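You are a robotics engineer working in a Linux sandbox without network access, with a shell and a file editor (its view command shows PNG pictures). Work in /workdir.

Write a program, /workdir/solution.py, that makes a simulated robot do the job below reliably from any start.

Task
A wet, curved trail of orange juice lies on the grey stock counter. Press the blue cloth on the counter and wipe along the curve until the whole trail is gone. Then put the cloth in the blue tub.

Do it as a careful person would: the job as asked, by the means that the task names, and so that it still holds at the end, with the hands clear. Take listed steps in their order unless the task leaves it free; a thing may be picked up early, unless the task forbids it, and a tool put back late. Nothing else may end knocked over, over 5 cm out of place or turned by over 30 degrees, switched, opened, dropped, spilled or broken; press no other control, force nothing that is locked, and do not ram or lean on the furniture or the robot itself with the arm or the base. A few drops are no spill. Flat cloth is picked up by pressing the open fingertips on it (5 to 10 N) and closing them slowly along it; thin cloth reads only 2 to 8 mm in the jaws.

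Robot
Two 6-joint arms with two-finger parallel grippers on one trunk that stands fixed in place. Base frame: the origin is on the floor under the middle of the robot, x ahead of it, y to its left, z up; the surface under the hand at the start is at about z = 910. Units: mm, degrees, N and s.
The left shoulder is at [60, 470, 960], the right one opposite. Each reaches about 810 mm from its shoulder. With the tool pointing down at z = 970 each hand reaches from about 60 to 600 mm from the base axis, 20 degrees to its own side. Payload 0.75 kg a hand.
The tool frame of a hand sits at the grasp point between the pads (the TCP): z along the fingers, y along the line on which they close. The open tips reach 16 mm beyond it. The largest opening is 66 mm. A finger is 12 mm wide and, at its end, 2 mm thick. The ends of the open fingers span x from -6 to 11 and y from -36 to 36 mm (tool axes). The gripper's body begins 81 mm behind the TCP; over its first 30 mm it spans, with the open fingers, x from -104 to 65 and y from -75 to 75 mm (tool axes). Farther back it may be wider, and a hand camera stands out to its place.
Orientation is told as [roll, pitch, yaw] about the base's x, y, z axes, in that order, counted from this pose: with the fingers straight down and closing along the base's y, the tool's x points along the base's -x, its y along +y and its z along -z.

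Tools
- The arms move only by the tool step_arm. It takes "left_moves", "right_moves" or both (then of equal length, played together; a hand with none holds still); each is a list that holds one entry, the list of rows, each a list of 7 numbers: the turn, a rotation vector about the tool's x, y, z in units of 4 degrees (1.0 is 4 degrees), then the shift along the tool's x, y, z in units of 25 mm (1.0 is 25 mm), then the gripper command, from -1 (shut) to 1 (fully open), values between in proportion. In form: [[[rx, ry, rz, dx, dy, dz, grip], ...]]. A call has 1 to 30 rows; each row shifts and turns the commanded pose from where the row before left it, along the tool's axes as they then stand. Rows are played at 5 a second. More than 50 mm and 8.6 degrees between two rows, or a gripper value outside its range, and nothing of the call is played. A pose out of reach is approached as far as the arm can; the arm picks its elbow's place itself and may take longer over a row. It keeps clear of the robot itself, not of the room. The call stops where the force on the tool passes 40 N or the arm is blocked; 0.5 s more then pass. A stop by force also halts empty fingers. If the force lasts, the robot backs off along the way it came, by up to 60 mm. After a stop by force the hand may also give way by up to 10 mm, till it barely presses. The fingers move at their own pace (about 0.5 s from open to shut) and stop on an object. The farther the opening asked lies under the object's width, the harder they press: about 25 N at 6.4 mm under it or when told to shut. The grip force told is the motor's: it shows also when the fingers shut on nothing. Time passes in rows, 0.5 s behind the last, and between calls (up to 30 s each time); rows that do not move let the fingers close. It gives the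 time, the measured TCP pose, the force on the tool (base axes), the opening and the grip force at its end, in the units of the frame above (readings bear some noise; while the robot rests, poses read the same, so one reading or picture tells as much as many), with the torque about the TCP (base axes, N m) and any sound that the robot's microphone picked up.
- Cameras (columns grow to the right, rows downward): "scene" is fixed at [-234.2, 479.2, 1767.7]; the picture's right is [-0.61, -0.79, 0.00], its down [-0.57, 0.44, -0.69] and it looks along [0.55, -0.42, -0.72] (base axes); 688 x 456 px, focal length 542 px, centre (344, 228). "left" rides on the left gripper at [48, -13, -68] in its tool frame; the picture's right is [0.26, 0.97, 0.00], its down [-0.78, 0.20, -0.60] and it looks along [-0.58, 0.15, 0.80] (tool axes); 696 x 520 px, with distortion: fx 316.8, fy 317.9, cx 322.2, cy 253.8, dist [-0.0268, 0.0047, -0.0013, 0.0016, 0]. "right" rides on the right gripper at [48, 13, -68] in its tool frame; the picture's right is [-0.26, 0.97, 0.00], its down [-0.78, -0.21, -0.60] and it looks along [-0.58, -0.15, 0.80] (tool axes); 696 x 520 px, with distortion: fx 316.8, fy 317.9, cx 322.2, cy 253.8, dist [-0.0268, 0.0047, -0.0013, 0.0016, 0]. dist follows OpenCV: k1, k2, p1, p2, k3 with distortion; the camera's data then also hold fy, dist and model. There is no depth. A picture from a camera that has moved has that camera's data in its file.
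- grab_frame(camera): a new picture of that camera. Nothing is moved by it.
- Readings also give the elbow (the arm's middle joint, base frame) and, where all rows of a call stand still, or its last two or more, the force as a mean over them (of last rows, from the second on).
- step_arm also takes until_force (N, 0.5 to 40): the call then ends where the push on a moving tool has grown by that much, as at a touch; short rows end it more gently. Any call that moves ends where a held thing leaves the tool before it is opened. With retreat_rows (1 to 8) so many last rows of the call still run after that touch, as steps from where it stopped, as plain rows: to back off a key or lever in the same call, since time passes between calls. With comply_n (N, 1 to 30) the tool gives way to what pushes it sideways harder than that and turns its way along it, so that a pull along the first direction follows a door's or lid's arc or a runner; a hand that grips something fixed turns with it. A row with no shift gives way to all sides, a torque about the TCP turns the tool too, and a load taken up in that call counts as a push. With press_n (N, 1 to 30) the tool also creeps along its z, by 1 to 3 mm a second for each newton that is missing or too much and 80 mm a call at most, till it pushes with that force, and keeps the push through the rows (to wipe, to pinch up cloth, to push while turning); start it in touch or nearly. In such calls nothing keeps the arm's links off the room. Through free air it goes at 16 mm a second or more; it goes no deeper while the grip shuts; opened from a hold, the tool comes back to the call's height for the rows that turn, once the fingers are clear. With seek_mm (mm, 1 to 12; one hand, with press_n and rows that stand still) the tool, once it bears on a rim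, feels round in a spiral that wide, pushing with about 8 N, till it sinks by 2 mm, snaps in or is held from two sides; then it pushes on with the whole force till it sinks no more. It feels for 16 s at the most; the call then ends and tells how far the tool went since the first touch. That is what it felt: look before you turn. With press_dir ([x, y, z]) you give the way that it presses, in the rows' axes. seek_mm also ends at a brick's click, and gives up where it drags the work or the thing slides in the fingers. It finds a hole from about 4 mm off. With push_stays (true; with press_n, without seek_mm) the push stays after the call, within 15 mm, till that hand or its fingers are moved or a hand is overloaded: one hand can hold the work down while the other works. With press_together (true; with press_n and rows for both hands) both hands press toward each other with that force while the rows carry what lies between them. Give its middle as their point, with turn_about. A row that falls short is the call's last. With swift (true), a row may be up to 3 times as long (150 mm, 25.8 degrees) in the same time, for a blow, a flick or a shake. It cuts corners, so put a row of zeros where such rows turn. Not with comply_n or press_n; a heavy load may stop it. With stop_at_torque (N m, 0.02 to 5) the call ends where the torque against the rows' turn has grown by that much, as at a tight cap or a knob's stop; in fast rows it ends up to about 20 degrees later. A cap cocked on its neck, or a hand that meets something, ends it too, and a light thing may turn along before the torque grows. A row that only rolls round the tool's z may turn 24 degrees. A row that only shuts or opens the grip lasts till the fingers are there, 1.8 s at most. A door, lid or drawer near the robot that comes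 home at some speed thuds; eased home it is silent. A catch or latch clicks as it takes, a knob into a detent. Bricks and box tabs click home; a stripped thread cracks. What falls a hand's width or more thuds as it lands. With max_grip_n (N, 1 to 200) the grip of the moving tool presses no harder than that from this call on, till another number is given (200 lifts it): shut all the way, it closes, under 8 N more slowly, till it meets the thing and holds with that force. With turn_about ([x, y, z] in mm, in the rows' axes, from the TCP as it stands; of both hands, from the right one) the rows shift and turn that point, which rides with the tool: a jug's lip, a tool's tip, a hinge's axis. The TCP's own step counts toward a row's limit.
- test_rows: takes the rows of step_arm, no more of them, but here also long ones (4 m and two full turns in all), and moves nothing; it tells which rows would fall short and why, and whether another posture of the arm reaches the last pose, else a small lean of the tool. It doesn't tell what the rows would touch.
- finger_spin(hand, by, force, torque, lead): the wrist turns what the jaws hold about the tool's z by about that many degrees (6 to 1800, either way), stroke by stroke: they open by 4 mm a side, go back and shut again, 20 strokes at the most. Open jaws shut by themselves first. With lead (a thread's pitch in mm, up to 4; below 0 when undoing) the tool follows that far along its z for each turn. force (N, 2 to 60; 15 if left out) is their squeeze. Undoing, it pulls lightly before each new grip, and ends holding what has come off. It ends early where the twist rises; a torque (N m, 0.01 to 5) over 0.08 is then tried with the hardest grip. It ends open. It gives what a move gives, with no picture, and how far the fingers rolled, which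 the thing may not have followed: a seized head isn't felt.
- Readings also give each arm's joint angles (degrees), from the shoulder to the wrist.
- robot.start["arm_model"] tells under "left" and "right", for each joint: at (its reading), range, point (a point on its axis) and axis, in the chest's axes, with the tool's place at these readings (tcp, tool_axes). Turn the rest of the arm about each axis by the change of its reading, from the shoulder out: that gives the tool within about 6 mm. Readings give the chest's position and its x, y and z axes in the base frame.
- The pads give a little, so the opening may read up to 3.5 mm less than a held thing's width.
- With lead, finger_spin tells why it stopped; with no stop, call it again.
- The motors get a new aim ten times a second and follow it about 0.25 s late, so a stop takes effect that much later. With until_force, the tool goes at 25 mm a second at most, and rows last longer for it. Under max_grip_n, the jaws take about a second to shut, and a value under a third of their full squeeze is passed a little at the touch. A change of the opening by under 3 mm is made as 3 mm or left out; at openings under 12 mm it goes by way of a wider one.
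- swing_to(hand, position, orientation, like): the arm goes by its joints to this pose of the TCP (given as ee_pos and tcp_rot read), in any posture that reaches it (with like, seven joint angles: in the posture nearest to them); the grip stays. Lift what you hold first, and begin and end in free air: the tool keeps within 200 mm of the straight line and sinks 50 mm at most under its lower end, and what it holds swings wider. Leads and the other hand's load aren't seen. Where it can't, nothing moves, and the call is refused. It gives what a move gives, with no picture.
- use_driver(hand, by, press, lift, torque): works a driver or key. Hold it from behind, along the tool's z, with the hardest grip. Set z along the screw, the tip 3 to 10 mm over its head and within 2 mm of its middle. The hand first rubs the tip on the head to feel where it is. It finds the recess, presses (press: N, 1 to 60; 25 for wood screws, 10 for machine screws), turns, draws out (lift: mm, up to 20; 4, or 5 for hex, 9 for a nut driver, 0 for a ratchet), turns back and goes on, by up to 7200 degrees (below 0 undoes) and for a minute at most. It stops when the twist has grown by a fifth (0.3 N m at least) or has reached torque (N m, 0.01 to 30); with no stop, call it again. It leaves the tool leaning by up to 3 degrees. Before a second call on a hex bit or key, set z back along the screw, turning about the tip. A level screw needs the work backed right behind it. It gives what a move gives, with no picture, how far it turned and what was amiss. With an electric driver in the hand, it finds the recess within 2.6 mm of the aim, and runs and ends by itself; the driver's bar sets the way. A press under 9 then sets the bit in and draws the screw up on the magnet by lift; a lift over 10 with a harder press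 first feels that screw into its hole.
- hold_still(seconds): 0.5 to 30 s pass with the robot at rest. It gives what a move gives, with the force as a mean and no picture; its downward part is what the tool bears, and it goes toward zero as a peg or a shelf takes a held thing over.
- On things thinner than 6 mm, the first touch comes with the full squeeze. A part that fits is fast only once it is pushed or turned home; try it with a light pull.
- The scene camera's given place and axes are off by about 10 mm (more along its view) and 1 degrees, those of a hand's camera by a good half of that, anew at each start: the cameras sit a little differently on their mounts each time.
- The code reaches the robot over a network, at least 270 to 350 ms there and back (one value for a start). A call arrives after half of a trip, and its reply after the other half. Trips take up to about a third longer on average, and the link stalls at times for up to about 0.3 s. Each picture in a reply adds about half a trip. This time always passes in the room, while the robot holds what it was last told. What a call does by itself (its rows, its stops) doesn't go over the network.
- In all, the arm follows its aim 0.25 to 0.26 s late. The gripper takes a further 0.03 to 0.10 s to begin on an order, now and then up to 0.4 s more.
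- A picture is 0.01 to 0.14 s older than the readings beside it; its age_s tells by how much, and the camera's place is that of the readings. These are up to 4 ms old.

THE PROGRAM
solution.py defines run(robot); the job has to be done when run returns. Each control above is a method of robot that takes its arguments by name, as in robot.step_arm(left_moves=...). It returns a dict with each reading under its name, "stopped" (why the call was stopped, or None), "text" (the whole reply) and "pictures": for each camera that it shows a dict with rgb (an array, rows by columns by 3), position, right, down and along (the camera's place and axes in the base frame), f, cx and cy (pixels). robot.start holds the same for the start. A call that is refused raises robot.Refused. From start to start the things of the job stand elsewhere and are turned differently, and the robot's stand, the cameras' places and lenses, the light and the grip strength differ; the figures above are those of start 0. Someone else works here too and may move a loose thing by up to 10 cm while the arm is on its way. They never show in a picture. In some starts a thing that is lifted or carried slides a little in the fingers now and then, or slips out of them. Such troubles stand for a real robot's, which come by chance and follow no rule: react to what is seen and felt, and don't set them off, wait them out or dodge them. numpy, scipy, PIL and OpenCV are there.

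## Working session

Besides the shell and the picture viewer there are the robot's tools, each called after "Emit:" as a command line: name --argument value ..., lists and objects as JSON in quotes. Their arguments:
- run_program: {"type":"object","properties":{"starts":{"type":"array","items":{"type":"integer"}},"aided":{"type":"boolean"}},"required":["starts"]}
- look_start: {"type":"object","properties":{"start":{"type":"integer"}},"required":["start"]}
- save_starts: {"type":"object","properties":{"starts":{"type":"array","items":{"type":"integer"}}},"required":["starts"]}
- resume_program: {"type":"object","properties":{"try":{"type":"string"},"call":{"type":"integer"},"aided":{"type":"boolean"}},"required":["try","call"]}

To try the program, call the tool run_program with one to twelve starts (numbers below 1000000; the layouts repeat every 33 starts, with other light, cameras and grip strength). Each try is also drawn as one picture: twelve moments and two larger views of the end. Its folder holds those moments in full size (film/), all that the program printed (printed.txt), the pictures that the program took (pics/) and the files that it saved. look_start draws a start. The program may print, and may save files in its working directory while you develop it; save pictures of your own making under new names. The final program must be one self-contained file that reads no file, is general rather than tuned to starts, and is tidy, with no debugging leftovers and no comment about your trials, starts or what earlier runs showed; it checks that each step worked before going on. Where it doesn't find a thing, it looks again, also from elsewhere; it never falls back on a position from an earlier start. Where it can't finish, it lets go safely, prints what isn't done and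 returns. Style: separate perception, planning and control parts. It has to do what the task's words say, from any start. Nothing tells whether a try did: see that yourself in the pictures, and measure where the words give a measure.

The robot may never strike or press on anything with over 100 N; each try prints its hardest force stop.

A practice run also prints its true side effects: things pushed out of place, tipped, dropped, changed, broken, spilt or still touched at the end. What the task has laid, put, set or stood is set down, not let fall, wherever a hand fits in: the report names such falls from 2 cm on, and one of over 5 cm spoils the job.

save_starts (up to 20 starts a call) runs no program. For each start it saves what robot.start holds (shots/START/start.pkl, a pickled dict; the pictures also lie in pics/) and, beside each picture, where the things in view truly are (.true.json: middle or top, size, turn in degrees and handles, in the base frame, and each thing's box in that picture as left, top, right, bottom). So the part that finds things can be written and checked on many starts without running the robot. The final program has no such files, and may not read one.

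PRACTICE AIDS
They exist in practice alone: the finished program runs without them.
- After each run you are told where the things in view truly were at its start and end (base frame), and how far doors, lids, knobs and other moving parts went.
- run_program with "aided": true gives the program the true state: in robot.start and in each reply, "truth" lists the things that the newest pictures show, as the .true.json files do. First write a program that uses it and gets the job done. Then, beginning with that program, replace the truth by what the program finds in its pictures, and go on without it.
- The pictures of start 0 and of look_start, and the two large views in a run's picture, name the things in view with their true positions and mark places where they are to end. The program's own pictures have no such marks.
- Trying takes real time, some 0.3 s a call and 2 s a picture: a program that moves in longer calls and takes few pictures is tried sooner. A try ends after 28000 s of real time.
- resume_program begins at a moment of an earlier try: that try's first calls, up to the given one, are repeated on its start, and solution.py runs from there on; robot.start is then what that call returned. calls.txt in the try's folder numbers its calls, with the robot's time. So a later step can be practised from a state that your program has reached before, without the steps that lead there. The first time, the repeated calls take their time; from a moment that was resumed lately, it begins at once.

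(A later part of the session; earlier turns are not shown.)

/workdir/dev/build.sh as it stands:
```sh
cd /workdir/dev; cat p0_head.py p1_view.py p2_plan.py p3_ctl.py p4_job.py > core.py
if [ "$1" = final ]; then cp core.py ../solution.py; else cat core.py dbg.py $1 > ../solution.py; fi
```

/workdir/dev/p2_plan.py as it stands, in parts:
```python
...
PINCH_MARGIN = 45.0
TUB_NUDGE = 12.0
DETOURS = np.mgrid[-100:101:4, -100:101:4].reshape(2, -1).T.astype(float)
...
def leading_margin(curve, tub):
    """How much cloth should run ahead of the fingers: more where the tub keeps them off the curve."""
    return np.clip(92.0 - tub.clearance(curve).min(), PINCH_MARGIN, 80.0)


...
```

View /workdir/pics/m0.png

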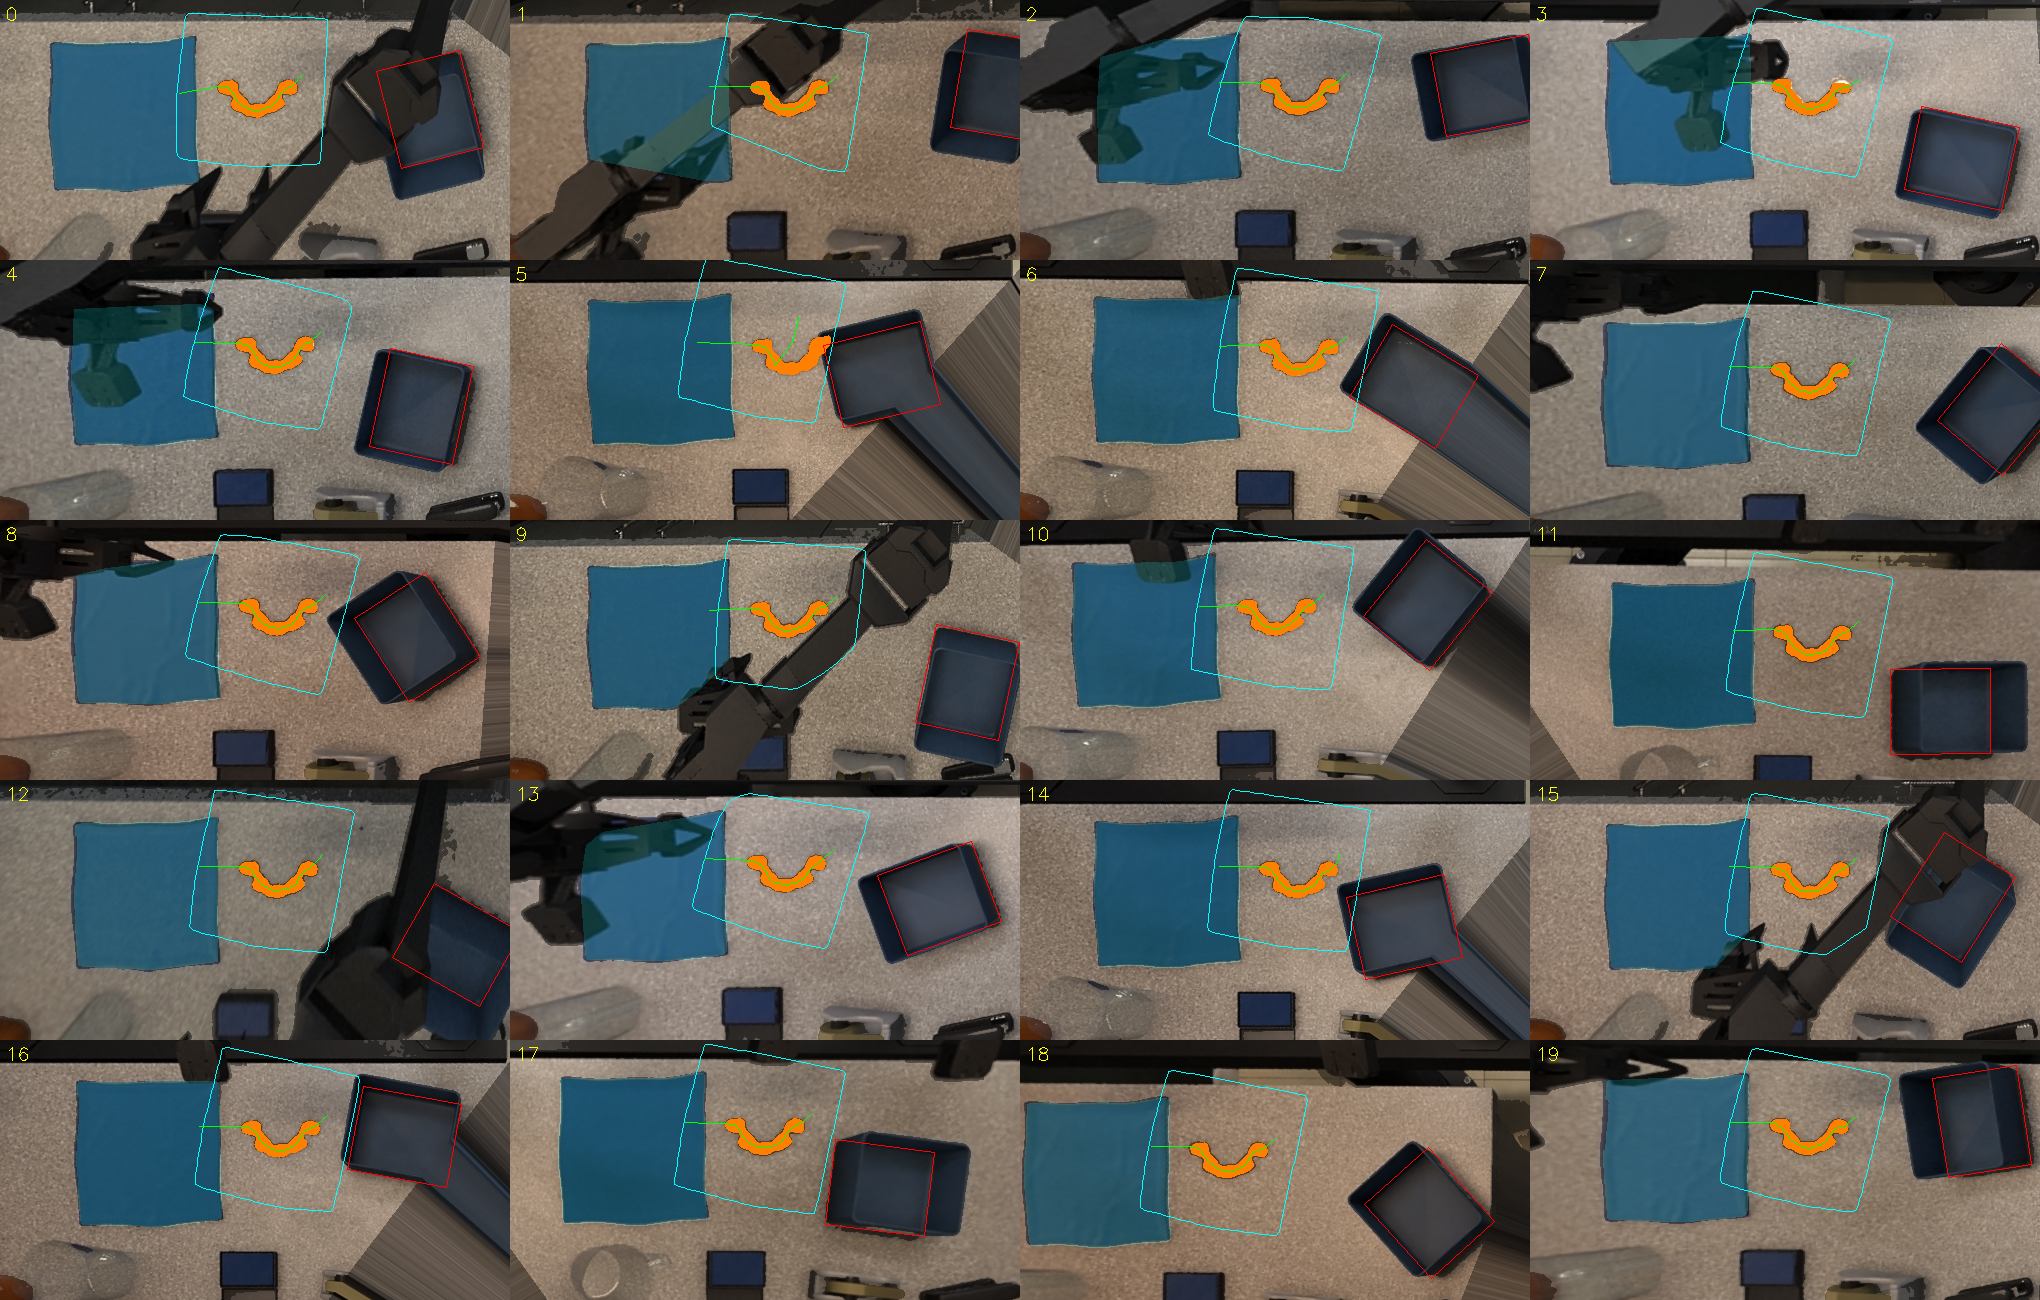

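```bash
cd /workdir/dev; sed -i 's/^TUB_NUDGE = 12.0/TUB_NUDGE = 18.0/; s/np.clip(92.0 - tub.clearance(curve).min(), PINCH_MARGIN, 80.0)/np.clip(80.0 - tub.clearance(curve).min(), PINCH_MARGIN, 60.0)/' p2_plan.py; sh build.sh; python3 t3.py | sed -n '6p;15p'
```

```text
5 5156.0 [1. 2.] tub err [-1.  2.] left [360. -32. 914.] 18 0 [303. 173. 914.] [16, 2, 0, 0, 6, 6] gap -6 [409. 323. 942.] 0 0.5 0.2
14 4816.0 [ 6. -5.] tub err [ 6. -3.] left [352. -32. 914.] 16 0 [331. 224. 914.] [14, 2, 0, 0, 0, 0] gap 48 [473. 348. 942.] 0 0.6 0.0
```

Emit:
run_program --starts '[5,18,0,11]'

```text
start 5: the program ran to its end; ended at 116 s after 51 calls; force stops 0; side effects: none; picture: runs/010_start5/film.png
truly, at the start (base frame, mm): microfibre cloth middle [401.0, -121.0, 913.0], its own corners [[248.0, 20.0, 913.0], [260.0, -264.0, 913.0], [546.0, -257.0, 913.0], [534.0, 27.0, 915.0]], 100% lying open; returns tub middle [410.0, 321.0, 945.0], turned -77.0 degrees; measuring jug middle [640.0, -180.0, 982.0], turned 110.0 degrees
truly, at the end (base frame, mm): microfibre cloth middle [413.0, 314.0, 940.0], its own corners [[362.0, 363.0, 918.0], [408.0, 302.0, 916.0], [441.0, 263.0, 917.0], [416.0, 341.0, 919.0]], 23% lying open; returns tub middle [410.0, 321.0, 945.0], turned -77.0 degrees; lid middle [680.0, -400.0, 1149.0], turned -100.0 degrees; cleaner bottle middle [680.0, -400.0, 1034.0], turned -100.0 degrees; ink pad middle [670.0, 80.0, 918.0], turned -90.0 degrees
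truly, parts that move: top stock counter drawer slides from 0 (shut) to 475 (open) mm: 0 at the start, 0 to 0 on the way, 0 at the end; stapler arm turns from 0 (shut) to 9 (open) degrees: -0 at the start, -0 to -0 on the way, -0 at the end; left stock counter cupboard door turns from 0 (shut) to 94 (open) degrees: 0 at the start, 0 to 0 on the way, 0 at the end
7. 1020.] aim=[ 352.  -40. 1020.] tilt=30 F=[-11.  21.  -6.] w=66.0
  look 9 [-4.  7.  7. -1.  1.  1.]
  t=19 l n=6   tip=[352. -40. 934.] aim=[352. -40. 932.] tilt=18 F=[-13.  24.  -5.] w=66.0
  t=21 l n=8 P tip=[354. -42. 915.] aim=[352. -40. 903.] tilt=19 F=[ 3. -5.  8.] w=66.0
  t=30 l n=12 P tip=[356. -45. 911.] aim=[352. -40. 899.] tilt=20 F=[ 3. -2. 14.] w=6.5
  look 10
  t=54 l n=100 P tip=[322. 163. 912.] aim=[316. 167. 900.] tilt=0 F=[-7. 10.  4.] w=6.0
  t=56 l n=2   tip=[321. 162. 912.] aim=[316. 167. 900.] tilt=0 F=[-1.  1.  1.] w=29.6
  t=59 l n=11   tip=[ 324.  158. 1043.] aim=[ 321.  162. 1050.] tilt=2 F=[-1.  3. -9.] w=29.9
  t=61 l n=2   tip=[ 323.  159. 1043.] aim=[ 321.  162. 1050.] tilt=2 F=[-5.  7. -6.] w=66.0
  t=64 l n=11   tip=[ 366.  301. 1141.] aim=[ 361.  306. 1146.] tilt=2 F=[ -1.  -0. -10.] w=66.0
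  look 12 [-3. -3.  5. -1.  0. -0.]
  t=67 l n=6   tip=[ 293.  157. 1156.] aim=[ 293.  157. 1150.] tilt=9 F=[ -8.  11. -10.] w=66.0
  look 14 [-2.  0.  5. -1.  1. -0.]
# locate: tub [411. 321.] 103 cloth [364.  82.] 75612 trail 4984.0 unwiped None stowed False
  t=72 l n=12   tip=[ 360.   78. 1025.] aim=[ 360.   80. 1020.] tilt=6 F=[-15.  18.  -8.] w=66.0
  look 16 [-4.  3.  7. -1.  0.  0.]
  t=75 l n=6   tip=[364.  74. 944.] aim=[360.  80. 932.] tilt=1 F=[ 3. -3.  8.] w=66.0
  t=78 l n=8 P tip=[364.  74. 919.] aim=[360.  80. 907.] tilt=1 F=[ 4. -5.  7.] w=66.0
  t=88 l n=12 P tip=[367.  72. 911.] aim=[360.  80. 899.] tilt=2 F=[ 5. -5. 12.] w=7.0
  look 17
  t=93 l n=19   tip=[ 364.   71. 1192.] aim=[ 360.   80. 1205.] tilt=39 F=[ 12. -17.  15.] w=4.2
  t=96 l n=13   tip=[ 414.  316. 1196.] aim=[ 411.  321. 1205.] tilt=19 F=[ -7.   3. -15.] w=4.2
  look 19 [-6. -1.  3. -1. -0.  0.]
  t=104 l n=25   tip=[413. 314. 948.] aim=[411. 321. 942.] tilt=1 F=[ 3. -2.  8.] w=4.2
  t=105 l n=2   tip=[413. 314. 948.] aim=[411. 321. 942.] tilt=1 F=[-4.  1. -3.] w=30.2
  t=108 l n=9   tip=[ 414.  308. 1038.] aim=[ 413.  314. 1050.] tilt=2 F=[ -2.   2. -10.] w=30.2
  t=110 l n=2   tip=[ 414.  308. 1038.] aim=[ 413.  314. 1050.] tilt=2 F=[-4.  2. -3.] w=66.0
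  t=112 l n=6   tip=[ 366.  303. 1134.] aim=[ 361.  306. 1146.] tilt=2 F=[  0.   1. -11.] w=66.0
  look 21 [-2. -3.  5. -1.  0.  0.]
  t=115 l n=6   tip=[ 293.  156. 1153.] aim=[ 293.  157. 1150.] tilt=9 F=[ -9.  14. -14.] w=66.0
  look 23 [-2. -0.  6. -1.  1. -0.]
# inspect: tub [411. 321.] 103 cloth None trail 4984.0 unwiped None stowed True
Done: the trail is gone and the cloth is in the tub.

start 18: the program ran to its end; ended at 129 s after 54 calls; force stops 0; side effects: none; picture: runs/010_start18/film.png
truly, at the start (base frame, mm): microfibre cloth middle [451.0, -271.0, 913.0], its own corners [[298.0, -130.0, 913.0], [309.0, -414.0, 913.0], [596.0, -407.0, 913.0], [584.0, -123.0, 915.0]], 100% lying open; returns tub middle [525.0, 396.0, 945.0], turned -138.0 degrees
truly, at the end (base frame, mm): microfibre cloth middle [508.0, 398.0, 938.0], its own corners [[440.0, 405.0, 917.0], [502.0, 367.0, 918.0], [562.0, 361.0, 920.0], [503.0, 380.0, 921.0]], 23% lying open; returns tub middle [525.0, 396.0, 945.0], turned -138.0 degrees
truly, parts that move: stapler arm turns from 0 (shut) to 9 (open) degrees: -0 at the start, -0 to -0 on the way, -0 at the end; top stock counter drawer slides from 0 (shut) to 475 (open) mm: 0 at the start, 0 to 0 on the way, 0 at the end; left stock counter cupboard door turns from 0 (shut) to 94 (open) degrees: 0 at the start, 0 to 0 on the way, 0 at the end; second stock counter drawer slides from 0 (shut) to 475 (open) mm: 0 at the start, 0 to 0 on the way, 0 at the end; light switch rocker turns from -7 (shut) to 7 (open) degrees: 7 at the start, 7 to 7 on the way, 7 at the end
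  82. 919.] aim=[380.  88. 907.] tilt=34 F=[ -6. -19.   7.] w=6.0
  t=56 r n=2   tip=[395.  81. 919.] aim=[380.  88. 907.] tilt=34 F=[-0. -2.  2.] w=29.7
  t=59 r n=11   tip=[ 391.   73. 1016.] aim=[ 395.   81. 1050.] tilt=47 F=[ 8. 14. -1.] w=30.0
  t=61 r n=4   tip=[ 393.   78. 1054.] aim=[ 395.   81. 1050.] tilt=48 F=[ -5. -11.  -8.] w=30.0
  t=62 r n=2   tip=[ 393.   78. 1056.] aim=[ 395.   81. 1050.] tilt=48 F=[ -6. -12.  -8.] w=66.0
  t=67 r n=16   tip=[ 286. -473. 1138.] aim=[ 300. -470. 1150.] tilt=3 F=[ -3.   2. -10.] w=66.0
  t=68 l n=5   tip=[ 431.  389. 1156.] aim=[ 433.  387. 1154.] tilt=8 F=[-14.   4. -12.] w=66.0
  look 12 [-4. -4.  7. -2.  3. -4.]
  t=73 l n=10   tip=[ 275.   84. 1162.] aim=[ 275.   79. 1164.] tilt=26 F=[-5. 13. -9.] w=66.0
  look 14 [-3. 10.  6.  2.  2. -3.]
# locate: tub [528. 397.] 42 cloth [442.  -7.] 68376 trail 4644.0 unwiped None stowed False
  t=78 l n=12   tip=[ 440.   -6. 1014.] aim=[ 440.   -8. 1020.] tilt=33 F=[-14.  18.  -6.] w=66.0
  look 16 [-10.  15.   3.   1.   2.  -2.]
  t=82 l n=6   tip=[440.  -6. 929.] aim=[440.  -8. 932.] tilt=23 F=[-15.  18.  -4.] w=66.0
  t=84 l n=8 P tip=[443.  -9. 918.] aim=[440.  -8. 906.] tilt=25 F=[  8. -11.  15.] w=66.0
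  t=90 l n=12 P tip=[445.  -9. 917.] aim=[440.  -8. 905.] tilt=25 F=[ 7. -7. 16.] w=4.2
  look 17
  t=95 l n=19   tip=[ 446.  -16. 1161.] aim=[ 440.   -8. 1193.] tilt=57 F=[ 7. -9. -1.] w=4.2
  t=97 l n=4   tip=[ 441.  -10. 1186.] aim=[ 440.   -8. 1193.] tilt=57 F=[  2.  -0. -10.] w=4.2
  t=102 l n=20   tip=[ 522.  400. 1217.] aim=[ 528.  397. 1193.] tilt=34 F=[-16.   2. -17.] w=4.2
  t=104 l n=3   tip=[ 531.  400. 1189.] aim=[ 528.  397. 1193.] tilt=33 F=[14. -1. 11.] w=4.2
  look 19 [-3. 10.  7.  2.  2. -3.] LOOSE
  t=111 l n=25   tip=[529. 400. 951.] aim=[528. 397. 942.] tilt=1 F=[ 3. -0.  6.] w=4.2
  t=117 l n=2   tip=[529. 401. 950.] aim=[528. 397. 942.] tilt=0 F=[-5.  1.  2.] w=30.3
  t=120 l n=9   tip=[ 529.  404. 1034.] aim=[ 529.  401. 1050.] tilt=3 F=[ 4. -1. -6.] w=30.3
  t=121 l n=2   tip=[ 529.  404. 1036.] aim=[ 529.  401. 1050.] tilt=3 F=[ 6. -1. -3.] w=66.0
  t=123 l n=5   tip=[ 438.  392. 1146.] aim=[ 433.  387. 1154.] tilt=7 F=[ 2.  0. -8.] w=66.0
  look 21 [-3. -4.  7. -2.  3. -3.]
  t=128 l n=10   tip=[ 276.   85. 1163.] aim=[ 275.   79. 1164.] tilt=26 F=[ -5.  14. -10.] w=66.0
  look 23 [-4. 10.  6.  2.  2. -3.]
# inspect: tub [528. 397.] 42 cloth None trail 4644.0 unwiped None stowed True
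Done: the trail is gone and the cloth is in the tub.

start 0: the program ran to its end; ended at 104 s after 48 calls; force stops 0; side effects: none; picture: runs/010_start0/film.png
truly, at the start (base frame, mm): microfibre cloth middle [401.0, -171.0, 913.0], its own corners [[248.0, -30.0, 913.0], [260.0, -314.0, 913.0], [546.0, -307.0, 913.0], [534.0, -23.0, 915.0]], 100% lying open; returns tub middle [395.0, 428.0, 945.0], turned 14.0 degrees; lid middle [680.0, -450.0, 1149.0], turned -100.0 degrees; cleaner bottle middle [680.0, -450.0, 1034.0], turned -100.0 degrees; tape dispenser middle [670.0, 250.0, 946.0], turned -96.0 degrees; measuring jug middle [640.0, -230.0, 982.0], turned 110.0 degrees
truly, at the end (base frame, mm): microfibre cloth middle [392.0, 434.0, 937.0], its own corners [[337.0, 434.0, 917.0], [407.0, 388.0, 919.0], [479.0, 377.0, 920.0], [391.0, 463.0, 916.0]], 24% lying open; returns tub middle [395.0, 428.0, 945.0], turned 14.0 degrees; lid middle [680.0, -450.0, 1149.0], turned -100.0 degrees; cleaner bottle middle [680.0, -450.0, 1034.0], turned -100.0 degrees; measuring jug middle [640.0, -230.0, 982.0], turned 110.0 degrees
truly, parts that move: stapler arm turns from 0 (shut) to 9 (open) degrees: -0 at the start, -0 to -0 on the way, -0 at the end; top stock counter drawer slides from 0 (shut) to 475 (open) mm: 0 at the start, 0 to 0 on the way, 0 at the end; left stock counter cupboard door turns from 0 (shut) to 94 (open) degrees: 0 at the start, 0 to 0 on the way, 0 at the end; second stock counter drawer slides from 0 (shut) to 475 (open) mm: 0 at the start, 0 to 0 on the way, 0 at the end; light switch rocker turns from -7 (shut) to 7 (open) degrees: 7 at the start, 7 to 7 on the way, 7 at the end
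   tip=[ 366.  -69. 1021.] aim=[ 368.  -72. 1020.] tilt=38 F=[-10.  18.  -5.] w=66.1
  look 9 [-2. -0.  3. -2.  1.  1.]
  t=17 l n=6   tip=[367. -71. 934.] aim=[368. -72. 932.] tilt=28 F=[-12.  20.  -3.] w=66.1
  t=19 l n=8 P tip=[369. -74. 917.] aim=[368. -72. 905.] tilt=29 F=[ 1. -4.  8.] w=66.1
  t=29 l n=12 P tip=[372. -76. 916.] aim=[368. -72. 904.] tilt=30 F=[ 2. -4. 13.] w=5.9
  look 10
  t=43 l n=56 P tip=[338. 174. 913.] aim=[326. 184. 901.] tilt=2 F=[ 12. -13.  14.] w=4.2
  t=44 l n=2   tip=[338. 173. 914.] aim=[326. 184. 901.] tilt=2 F=[0. 0. 2.] w=29.7
  t=48 l n=11   tip=[ 344.  168. 1041.] aim=[ 338.  173. 1050.] tilt=1 F=[-1.  1. -9.] w=30.1
  t=49 l n=2   tip=[ 344.  168. 1042.] aim=[ 338.  173. 1050.] tilt=1 F=[-1.  1. -9.] w=66.1
  t=52 l n=11   tip=[ 357.  416. 1141.] aim=[ 348.  419. 1146.] tilt=1 F=[ 0. -1. -9.] w=66.1
  look 12 [ 1.  1.  4. -1. -1.  2.]
  t=56 l n=9   tip=[ 279.  125. 1158.] aim=[ 276.  126. 1154.] tilt=15 F=[ -7.  14. -12.] w=66.1
  look 14 [-0. -2.  5. -2. -1.  2.]
# locate: tub [398. 434.] 14 cloth [379.  77.] 73912 trail 4856.0 unwiped None stowed False
  t=60 l n=12   tip=[ 379.   76. 1025.] aim=[ 376.   80. 1020.] tilt=8 F=[-13.  16.  -6.] w=66.1
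  look 16 [-1. -1.  3. -2.  0.  2.]
  t=64 l n=6   tip=[381.  74. 940.] aim=[376.  80. 932.] tilt=1 F=[-1.  2.  4.] w=66.1
  t=66 l n=8 P tip=[381.  74. 916.] aim=[376.  80. 904.] tilt=1 F=[ 3. -4.  7.] w=66.1
  t=75 l n=12 P tip=[382.  73. 913.] aim=[376.  80. 901.] tilt=1 F=[ 5. -6. 14.] w=6.6
  look 17
  t=80 l n=19   tip=[ 384.   72. 1185.] aim=[ 376.   80. 1202.] tilt=37 F=[ 0. -1. -7.] w=4.2
  t=85 l n=18   tip=[ 400.  430. 1203.] aim=[ 398.  434. 1202.] tilt=10 F=[-14.  -0. -17.] w=4.2
  look 19 [-0.  2.  4. -2. -1.  2.]
  t=92 l n=25   tip=[405. 429. 949.] aim=[398. 434. 942.] tilt=1 F=[ 1. -1.  8.] w=4.2
  t=94 l n=2   tip=[405. 429. 948.] aim=[398. 434. 942.] tilt=1 F=[-1.  0. -1.] w=30.1
  t=97 l n=9   tip=[ 411.  425. 1041.] aim=[ 405.  429. 1050.] tilt=2 F=[ 0. -1. -9.] w=30.1
  t=98 l n=2   tip=[ 412.  425. 1041.] aim=[ 405.  429. 1050.] tilt=2 F=[ 3. -0. -6.] w=66.1
  t=100 l n=4   tip=[ 357.  419. 1138.] aim=[ 348.  419. 1146.] tilt=1 F=[ 1.  1. -8.] w=66.1
  look 21 [ 1.  1.  4. -1. -1.  2.]
  t=103 l n=9   tip=[ 279.  126. 1157.] aim=[ 276.  126. 1154.] tilt=15 F=[ -8.  12. -11.] w=66.1
  look 23 [-0. -2.  5. -2. -1.  2.]
# inspect: tub [398. 434.] 14 cloth None trail 4856.0 unwiped None stowed True
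Done: the trail is gone and the cloth is in the tub.

start 11: the program ran to its end; ended at 108 s after 50 calls; force stops 0; side effects: none; picture: runs/010_start11/film.png
truly, at the start (base frame, mm): microfibre cloth middle [451.0, -121.0, 913.0], its own corners [[298.0, 20.0, 913.0], [310.0, -264.0, 913.0], [596.0, -257.0, 913.0], [584.0, 27.0, 915.0]], 100% lying open; returns tub middle [554.0, 399.0, 945.0], turned -89.0 degrees
truly, at the end (base frame, mm): microfibre cloth middle [557.0, 411.0, 939.0], its own corners [[503.0, 420.0, 916.0], [582.0, 394.0, 916.0], [609.0, 465.0, 917.0], [603.0, 472.0, 917.0]], 22% lying open; returns tub middle [554.0, 399.0, 945.0], turned -89.0 degrees
truly, parts that move: stapler arm turns from 0 (shut) to 9 (open) degrees: -0 at the start, -0 to -0 on the way, -0 at the end; top stock counter drawer slides from 0 (shut) to 475 (open) mm: 0 at the start, 0 to 0 on the way, 0 at the end; light switch rocker turns from -7 (shut) to 7 (open) degrees: 7 at the start, 7 to 7 on the way, 7 at the end; left stock counter cupboard door turns from 0 (shut) to 94 (open) degrees: 0 at the start, 0 to 0 on the way, 0 at the end; second stock counter drawer slides from 0 (shut) to 475 (open) mm: 0 at the start, 0 to 0 on the way, 0 at the end
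=21 l n=6   tip=[399. -23. 934.] aim=[400. -24. 932.] tilt=22 F=[-13.  21.  -6.] w=66.0
  t=23 l n=8 P tip=[402. -28. 920.] aim=[400. -24. 908.] tilt=24 F=[ 10. -14.  15.] w=66.0
  t=26 l n=8 P tip=[402. -28. 920.] aim=[400. -24. 908.] tilt=24 F=[  9. -12.  14.] w=66.0
  t=31 l n=12 P tip=[401. -30. 920.] aim=[400. -24. 908.] tilt=24 F=[ 3. -6. 12.] w=4.2
  look 10
  t=44 l n=56 P tip=[388. 225. 914.] aim=[380. 235. 902.] tilt=2 F=[ 14. -11.  15.] w=4.2
  t=46 l n=2   tip=[388. 225. 915.] aim=[380. 235. 902.] tilt=2 F=[ 2. -1.  1.] w=29.9
  t=50 l n=11   tip=[ 391.  223. 1038.] aim=[ 388.  225. 1050.] tilt=2 F=[ -2.   2. -10.] w=30.1
  t=51 l n=2   tip=[ 391.  223. 1039.] aim=[ 388.  225. 1050.] tilt=2 F=[-2.  2. -9.] w=66.0
  t=54 l n=9   tip=[ 457.  389. 1150.] aim=[ 452.  391. 1157.] tilt=11 F=[ -9.   1. -11.] w=66.0
  look 12 [-2. -5.  4.  1.  0. -1.]
  t=58 l n=8   tip=[ 335.  163. 1156.] aim=[ 333.  162. 1153.] tilt=12 F=[-12.  14. -15.] w=66.0
  look 14 [-3. -0.  3.  2. -1. -1.]
# locate: tub [563. 400.] 91 cloth [437. 133.] 73264 trail 4732.0 unwiped None stowed False
  t=62 l n=10   tip=[ 441.  133. 1022.] aim=[ 440.  136. 1020.] tilt=10 F=[-18.  14.  -9.] w=66.0
  look 16 [-7.  4.  3.  2. -0. -2.]
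  t=66 l n=6   tip=[440. 133. 936.] aim=[440. 136. 932.] tilt=0 F=[-12.  10.  -2.] w=66.0
  t=68 l n=8 P tip=[443. 131. 916.] aim=[440. 136. 904.] tilt=1 F=[ 5. -5.  8.] w=66.0
  t=78 l n=12 P tip=[443. 129. 914.] aim=[440. 136. 902.] tilt=1 F=[ 4. -5. 13.] w=6.4
  look 17
  t=83 l n=19   tip=[ 446.  132. 1189.] aim=[ 440.  136. 1202.] tilt=40 F=[ 13. -13.  10.] w=5.9
  t=87 l n=15   tip=[ 563.  400. 1197.] aim=[ 563.  400. 1202.] tilt=42 F=[-17.   1. -15.] w=5.7
  look 19 [-2. -0.  4.  2. -1. -1.] LOOSE
  t=94 l n=25   tip=[564. 398. 944.] aim=[563. 400. 942.] tilt=1 F=[-19.   3.  -0.] w=5.7
  t=96 l n=2   tip=[564. 398. 944.] aim=[563. 400. 942.] tilt=1 F=[-3.  0. -0.] w=29.5
  t=99 l n=9   tip=[ 566.  397. 1027.] aim=[ 564.  398. 1050.] tilt=11 F=[-2.  0. -8.] w=29.7
  t=101 l n=2   tip=[ 567.  396. 1030.] aim=[ 564.  398. 1050.] tilt=12 F=[12. -2. -0.] w=65.8
  t=102 l n=5   tip=[ 458.  392. 1143.] aim=[ 452.  391. 1157.] tilt=10 F=[ 2.  0. -5.] w=65.8
  look 21 [-1. -5.  4.  1.  0. -1.]
  t=106 l n=8   tip=[ 335.  164. 1152.] aim=[ 333.  162. 1153.] tilt=12 F=[-11.  13. -15.] w=65.8
  look 23 [-3. -1.  4.  2. -1. -1.]
# inspect: tub [563. 400.] 91 cloth None trail 4732.0 unwiped None stowed True
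Done: the trail is gone and the cloth is in the tub.
```

View /workdir/runs/010_start5/film.png

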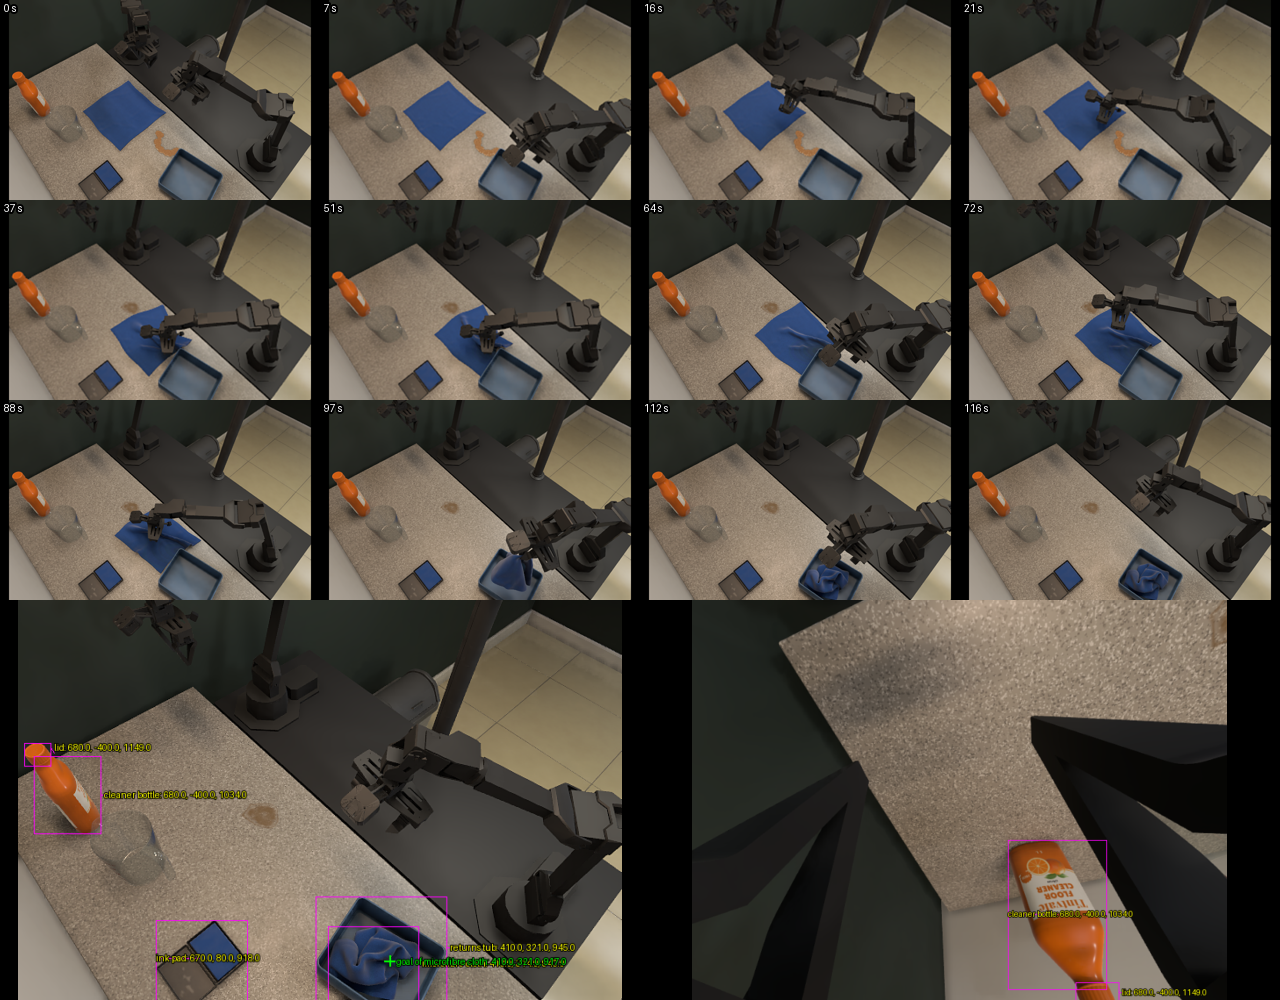

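View /workdir/runs/010_start18/film.png

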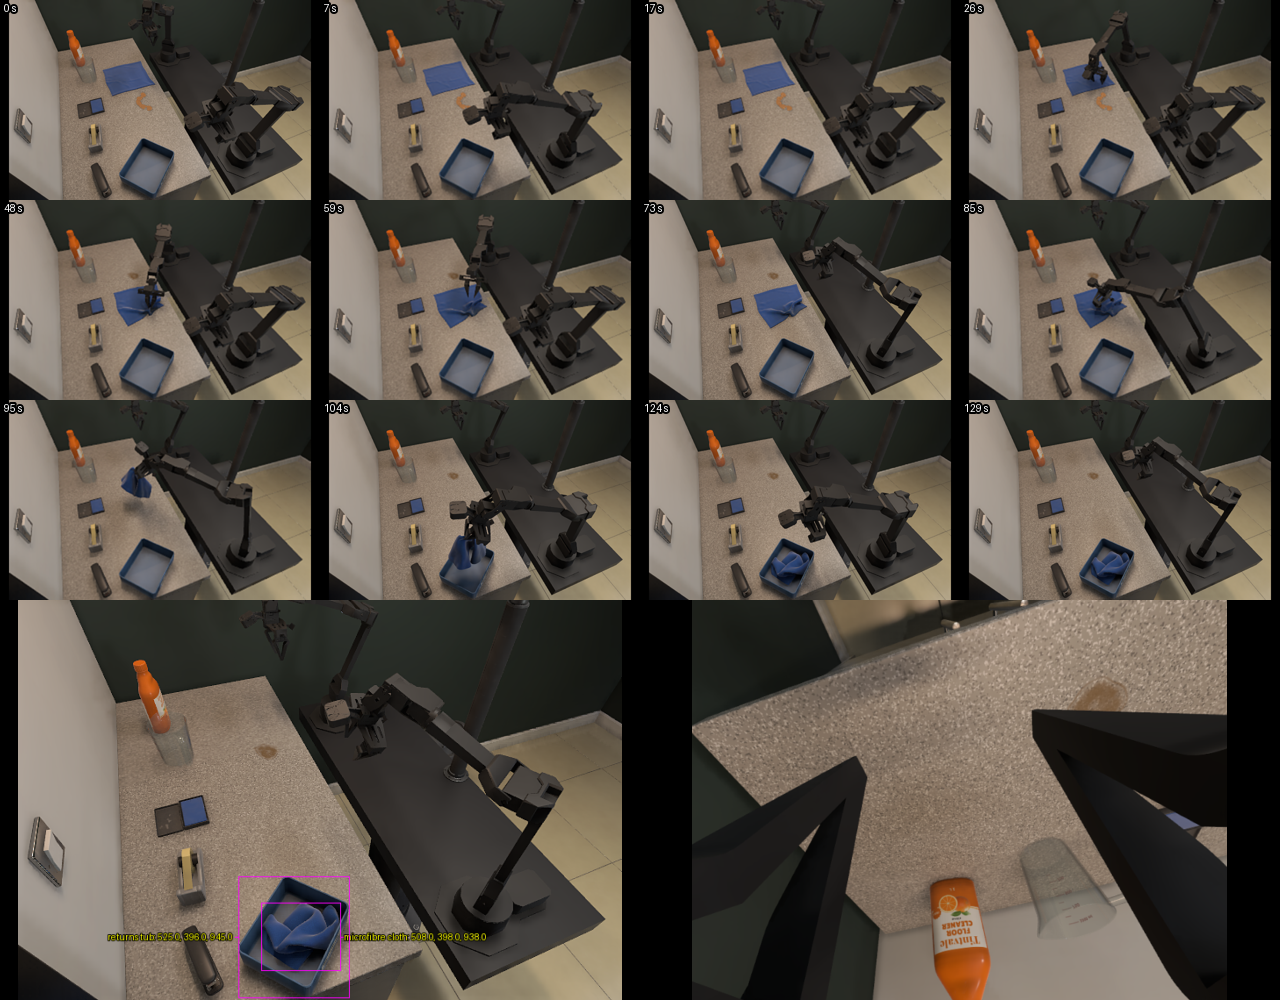

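```bash
cd /workdir; head -22 runs/010_start18/printed.txt; cat > dev/end.py <<'E'
import cv2,numpy as np,sys,glob
cols=[]
for d in sys.argv[1:]:
    L=sorted(glob.glob(d+'/pics/*left.png')); S=sorted(glob.glob(d+'/pics/*scene.png'))
    f=lambda p,w=480,h=360:cv2.resize(cv2.imread(p),(w,h),interpolation=cv2.INTER_AREA)
    a=np.log(cv2.GaussianBlur(cv2.imread(L[-1]).astype('f4'),(0,0),1.5)+4); o=a[...,2]-a[...,0]; o-=np.median(o[:250][a[:250,:,1]>4.5])
    j=cv2.resize(cv2.applyColorMap(np.clip(128+o*500,0,255).astype('u1'),cv2.COLORMAP_JET),(480,360))
    first=f(L[2]); cv2.putText(first,d.split('/')[-1],(5,20),0,.7,(0,255,255),2)
    cols.append(np.vstack([first,f(L[-1]),j,f(L[-2])]))
cv2.imwrite('/workdir/pics/m0.png',np.hstack(cols))
E
ls runs/010_start5/pics | grep png | tr '\n' ' '; sed -i 's/first=f(L\[2\])/first=f(L[3])/' dev/end.py; python3 dev/end.py runs/010_start{5,18,0,11}
```

```text
  look 3 [0. 0. 0. 0. 0. 0.] LOOSE [0. 0. 0. 0. 0. 0.] LOOSE
  t=5 r n=8   tip=[ 306. -471. 1147.] aim=[ 300. -470. 1150.] tilt=1 F=[13.  1. 11.] w=66.0
  t=7 l n=5   tip=[ 425.  392. 1156.] aim=[ 430.  388. 1154.] tilt=8 F=[-14.   4. -11.] w=66.0
  look 5 [-6. -1.  8. -2.  3. -4.]
  t=11 l n=10   tip=[ 287.   71. 1160.] aim=[ 286.   68. 1161.] tilt=23 F=[ -6.  13. -10.] w=66.0
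  look 7 [-8. 11.  8.  2.  2. -3.]
# survey: tub [528. 397.] 42 cloth [ 448. -267.] 81712 trail 4644.0 unwiped (15, array([400.,  65.])) stowed False
  t=16 l n=12   tip=[ 302.  470. 1148.] aim=[ 300.  470. 1150.] tilt=0 F=[ 3. -1.  1.] w=66.0
  t=20 r n=13   tip=[ 397. -181. 1021.] aim=[ 400. -176. 1020.] tilt=0 F=[-12. -12.  -6.] w=66.0
  look 9 [ 6.  6. -2.  1.  1. -1.]
  t=24 r n=6   tip=[ 401. -176.  939.] aim=[ 400. -176.  932.] tilt=1 F=[2. 1. 7.] w=66.0
  t=26 r n=8 P tip=[ 402. -176.  915.] aim=[ 400. -176.  903.] tilt=1 F=[2. 3. 7.] w=66.0
  t=40 r n=12 P tip=[ 404. -176.  913.] aim=[ 400. -176.  901.] tilt=1 F=[ 6.  5. 14.] w=6.3
  look 10
  t=54 r n=56 P tip=[394.  82. 919.] aim=[380.  88. 907.] tilt=34 F=[ -6. -19.   7.] w=6.0
  t=56 r n=2   tip=[395.  81. 919.] aim=[380.  88. 907.] tilt=34 F=[-0. -2.  2.] w=29.7
  t=59 r n=11   tip=[ 391.   73. 1016.] aim=[ 395.   81. 1050.] tilt=47 F=[ 8. 14. -1.] w=30.0
  t=61 r n=4   tip=[ 393.   78. 1054.] aim=[ 395.   81. 1050.] tilt=48 F=[ -5. -11.  -8.] w=30.0
  t=62 r n=2   tip=[ 393.   78. 1056.] aim=[ 395.   81. 1050.] tilt=48 F=[ -6. -12.  -8.] w=66.0
  t=67 r n=16   tip=[ 286. -473. 1138.] aim=[ 300. -470. 1150.] tilt=3 F=[ -3.   2. -10.] w=66.0
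  t=68 l n=5   tip=[ 431.  389. 1156.] aim=[ 433.  387. 1154.] tilt=8 F=[-14.   4. -12.] w=66.0
  look 12 [-4. -4.  7. -2.  3. -4.]
000_left.png 000_right.png 000_scene.png 001_scene.png 002_left.png 003_right.png 007_scene.png 008_left.png 010_scene.png 011_left.png 014_scene.png 015_left.png 021_scene.png 035_scene.png 036_left.png 038_scene.png 039_left.png 041_scene.png 042_left.png 048_scene.png 052_scene.png 053_left.png 061_scene.png 062_left.png 064_scene.png 065_left.png 
```

View /workdir/pics/m0.png

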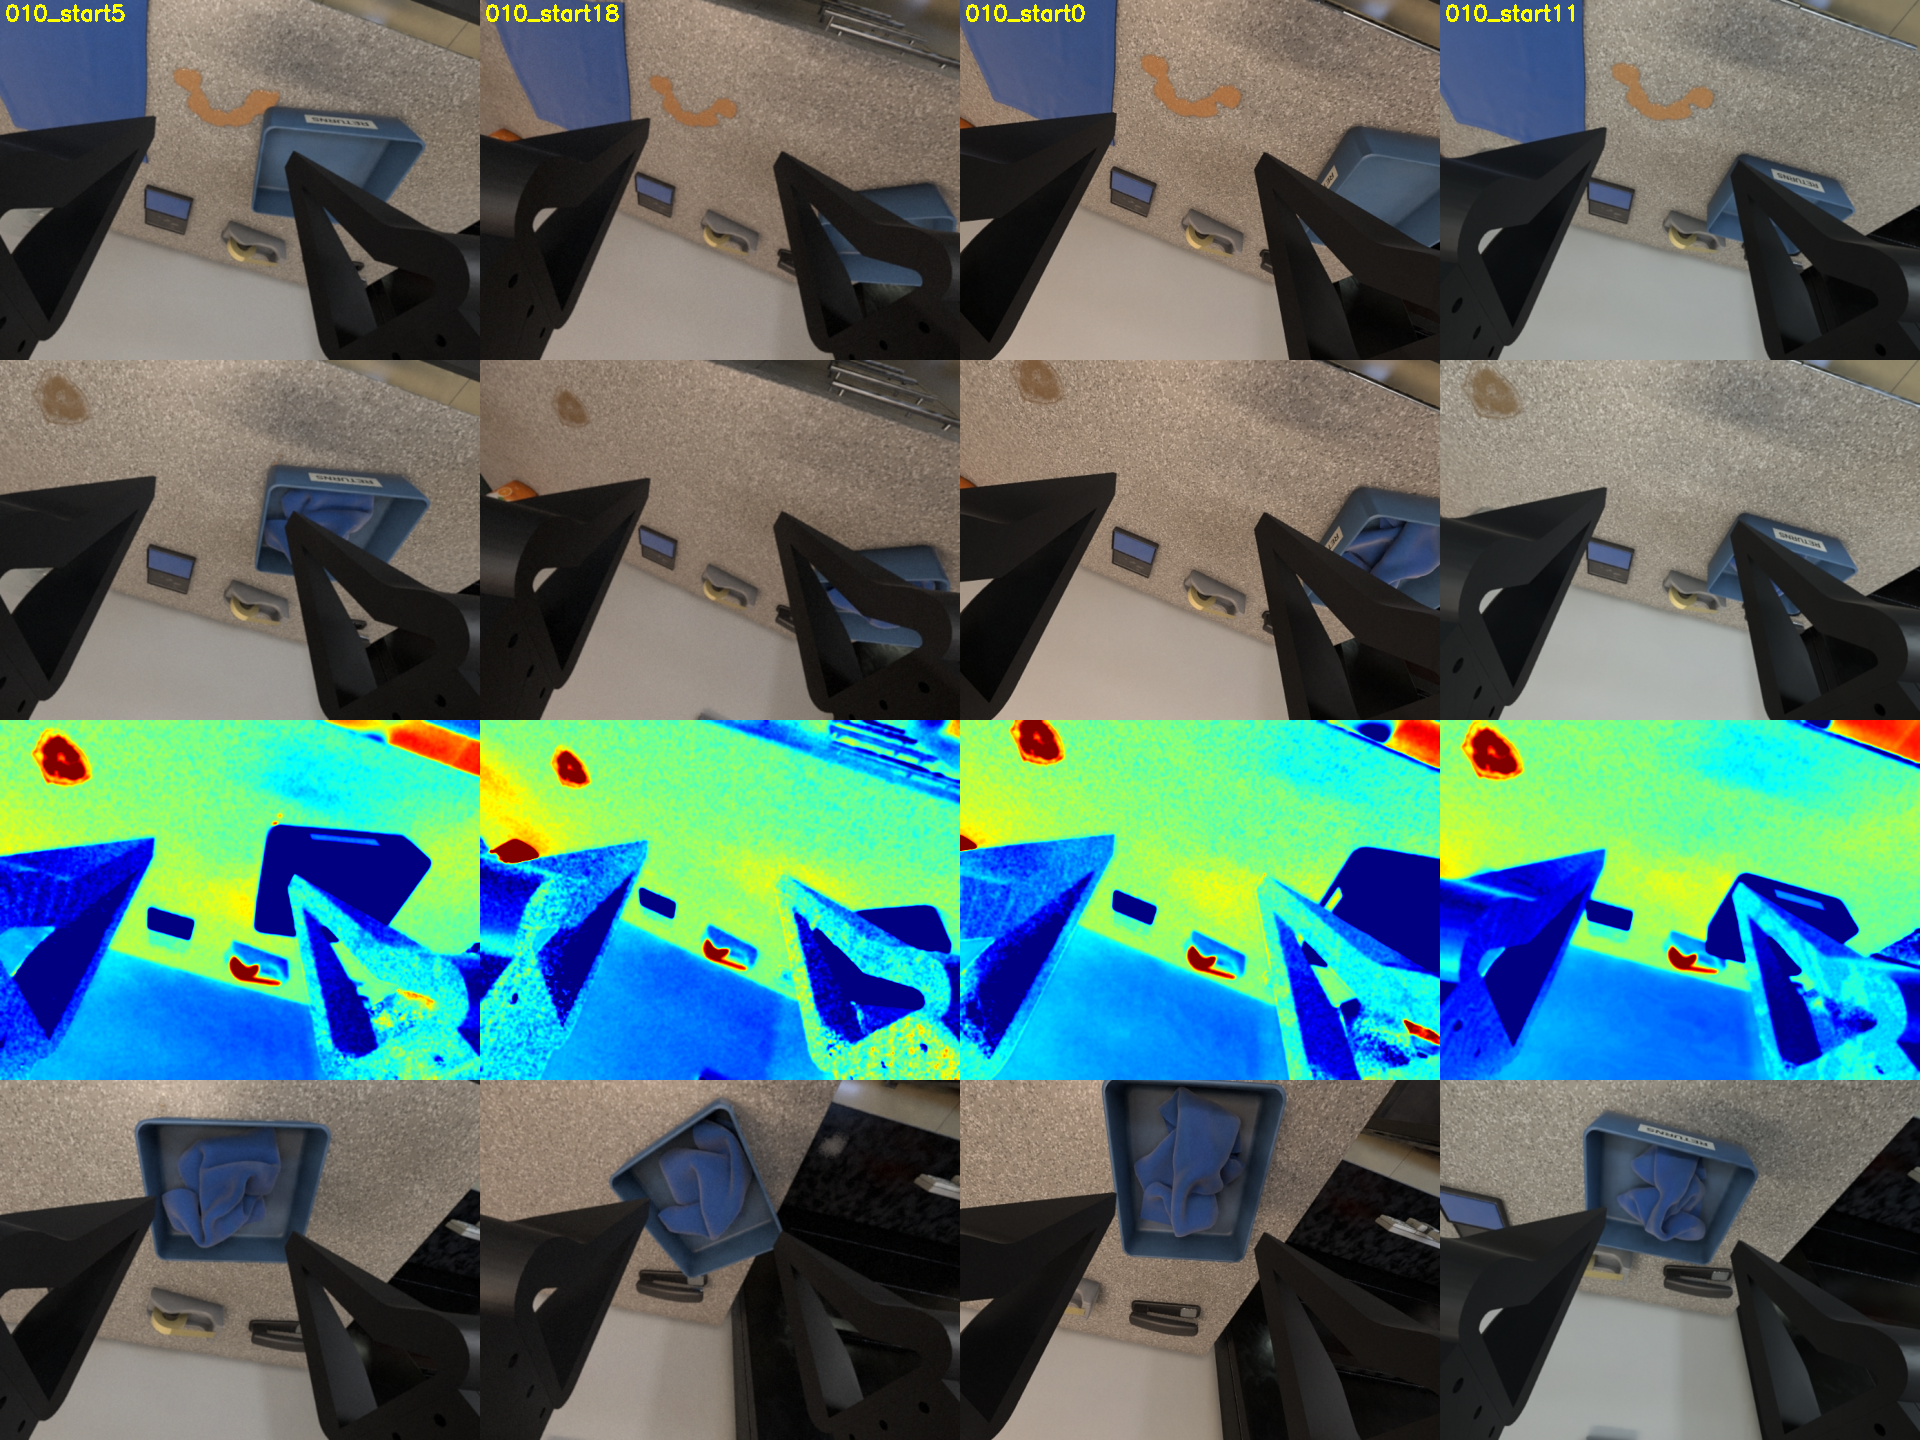

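```bash
cd /workdir; python3 - <<'E'
import cv2,numpy as np
fs=['runs/010_start5/pics/011_left.png','runs/010_start5/pics/065_left.png','runs/010_start5/pics/039_left.png']
ims=[cv2.resize(cv2.imread(f)[80:210,320:450],None,fx=4.8,fy=4.8,interpolation=cv2.INTER_CUBIC) for f in fs]
def oo(f):
    a=np.log(cv2.GaussianBlur(cv2.imread(f).astype('f4'),(0,0),1.)+4); o=a[...,2]-a[...,0]; o=o[80:210,320:450]; o-=np.median(o[:30,60:])
    return cv2.resize(cv2.applyColorMap(np.clip(128+o*400,0,255).astype('u1'),cv2.COLORMAP_JET),None,fx=4.8,fy=4.8)
cv2.imwrite('pics/m0.png',np.vstack([np.hstack(ims),np.hstack([oo(f) for f in fs])]))
E
```

```text
(no output)
```

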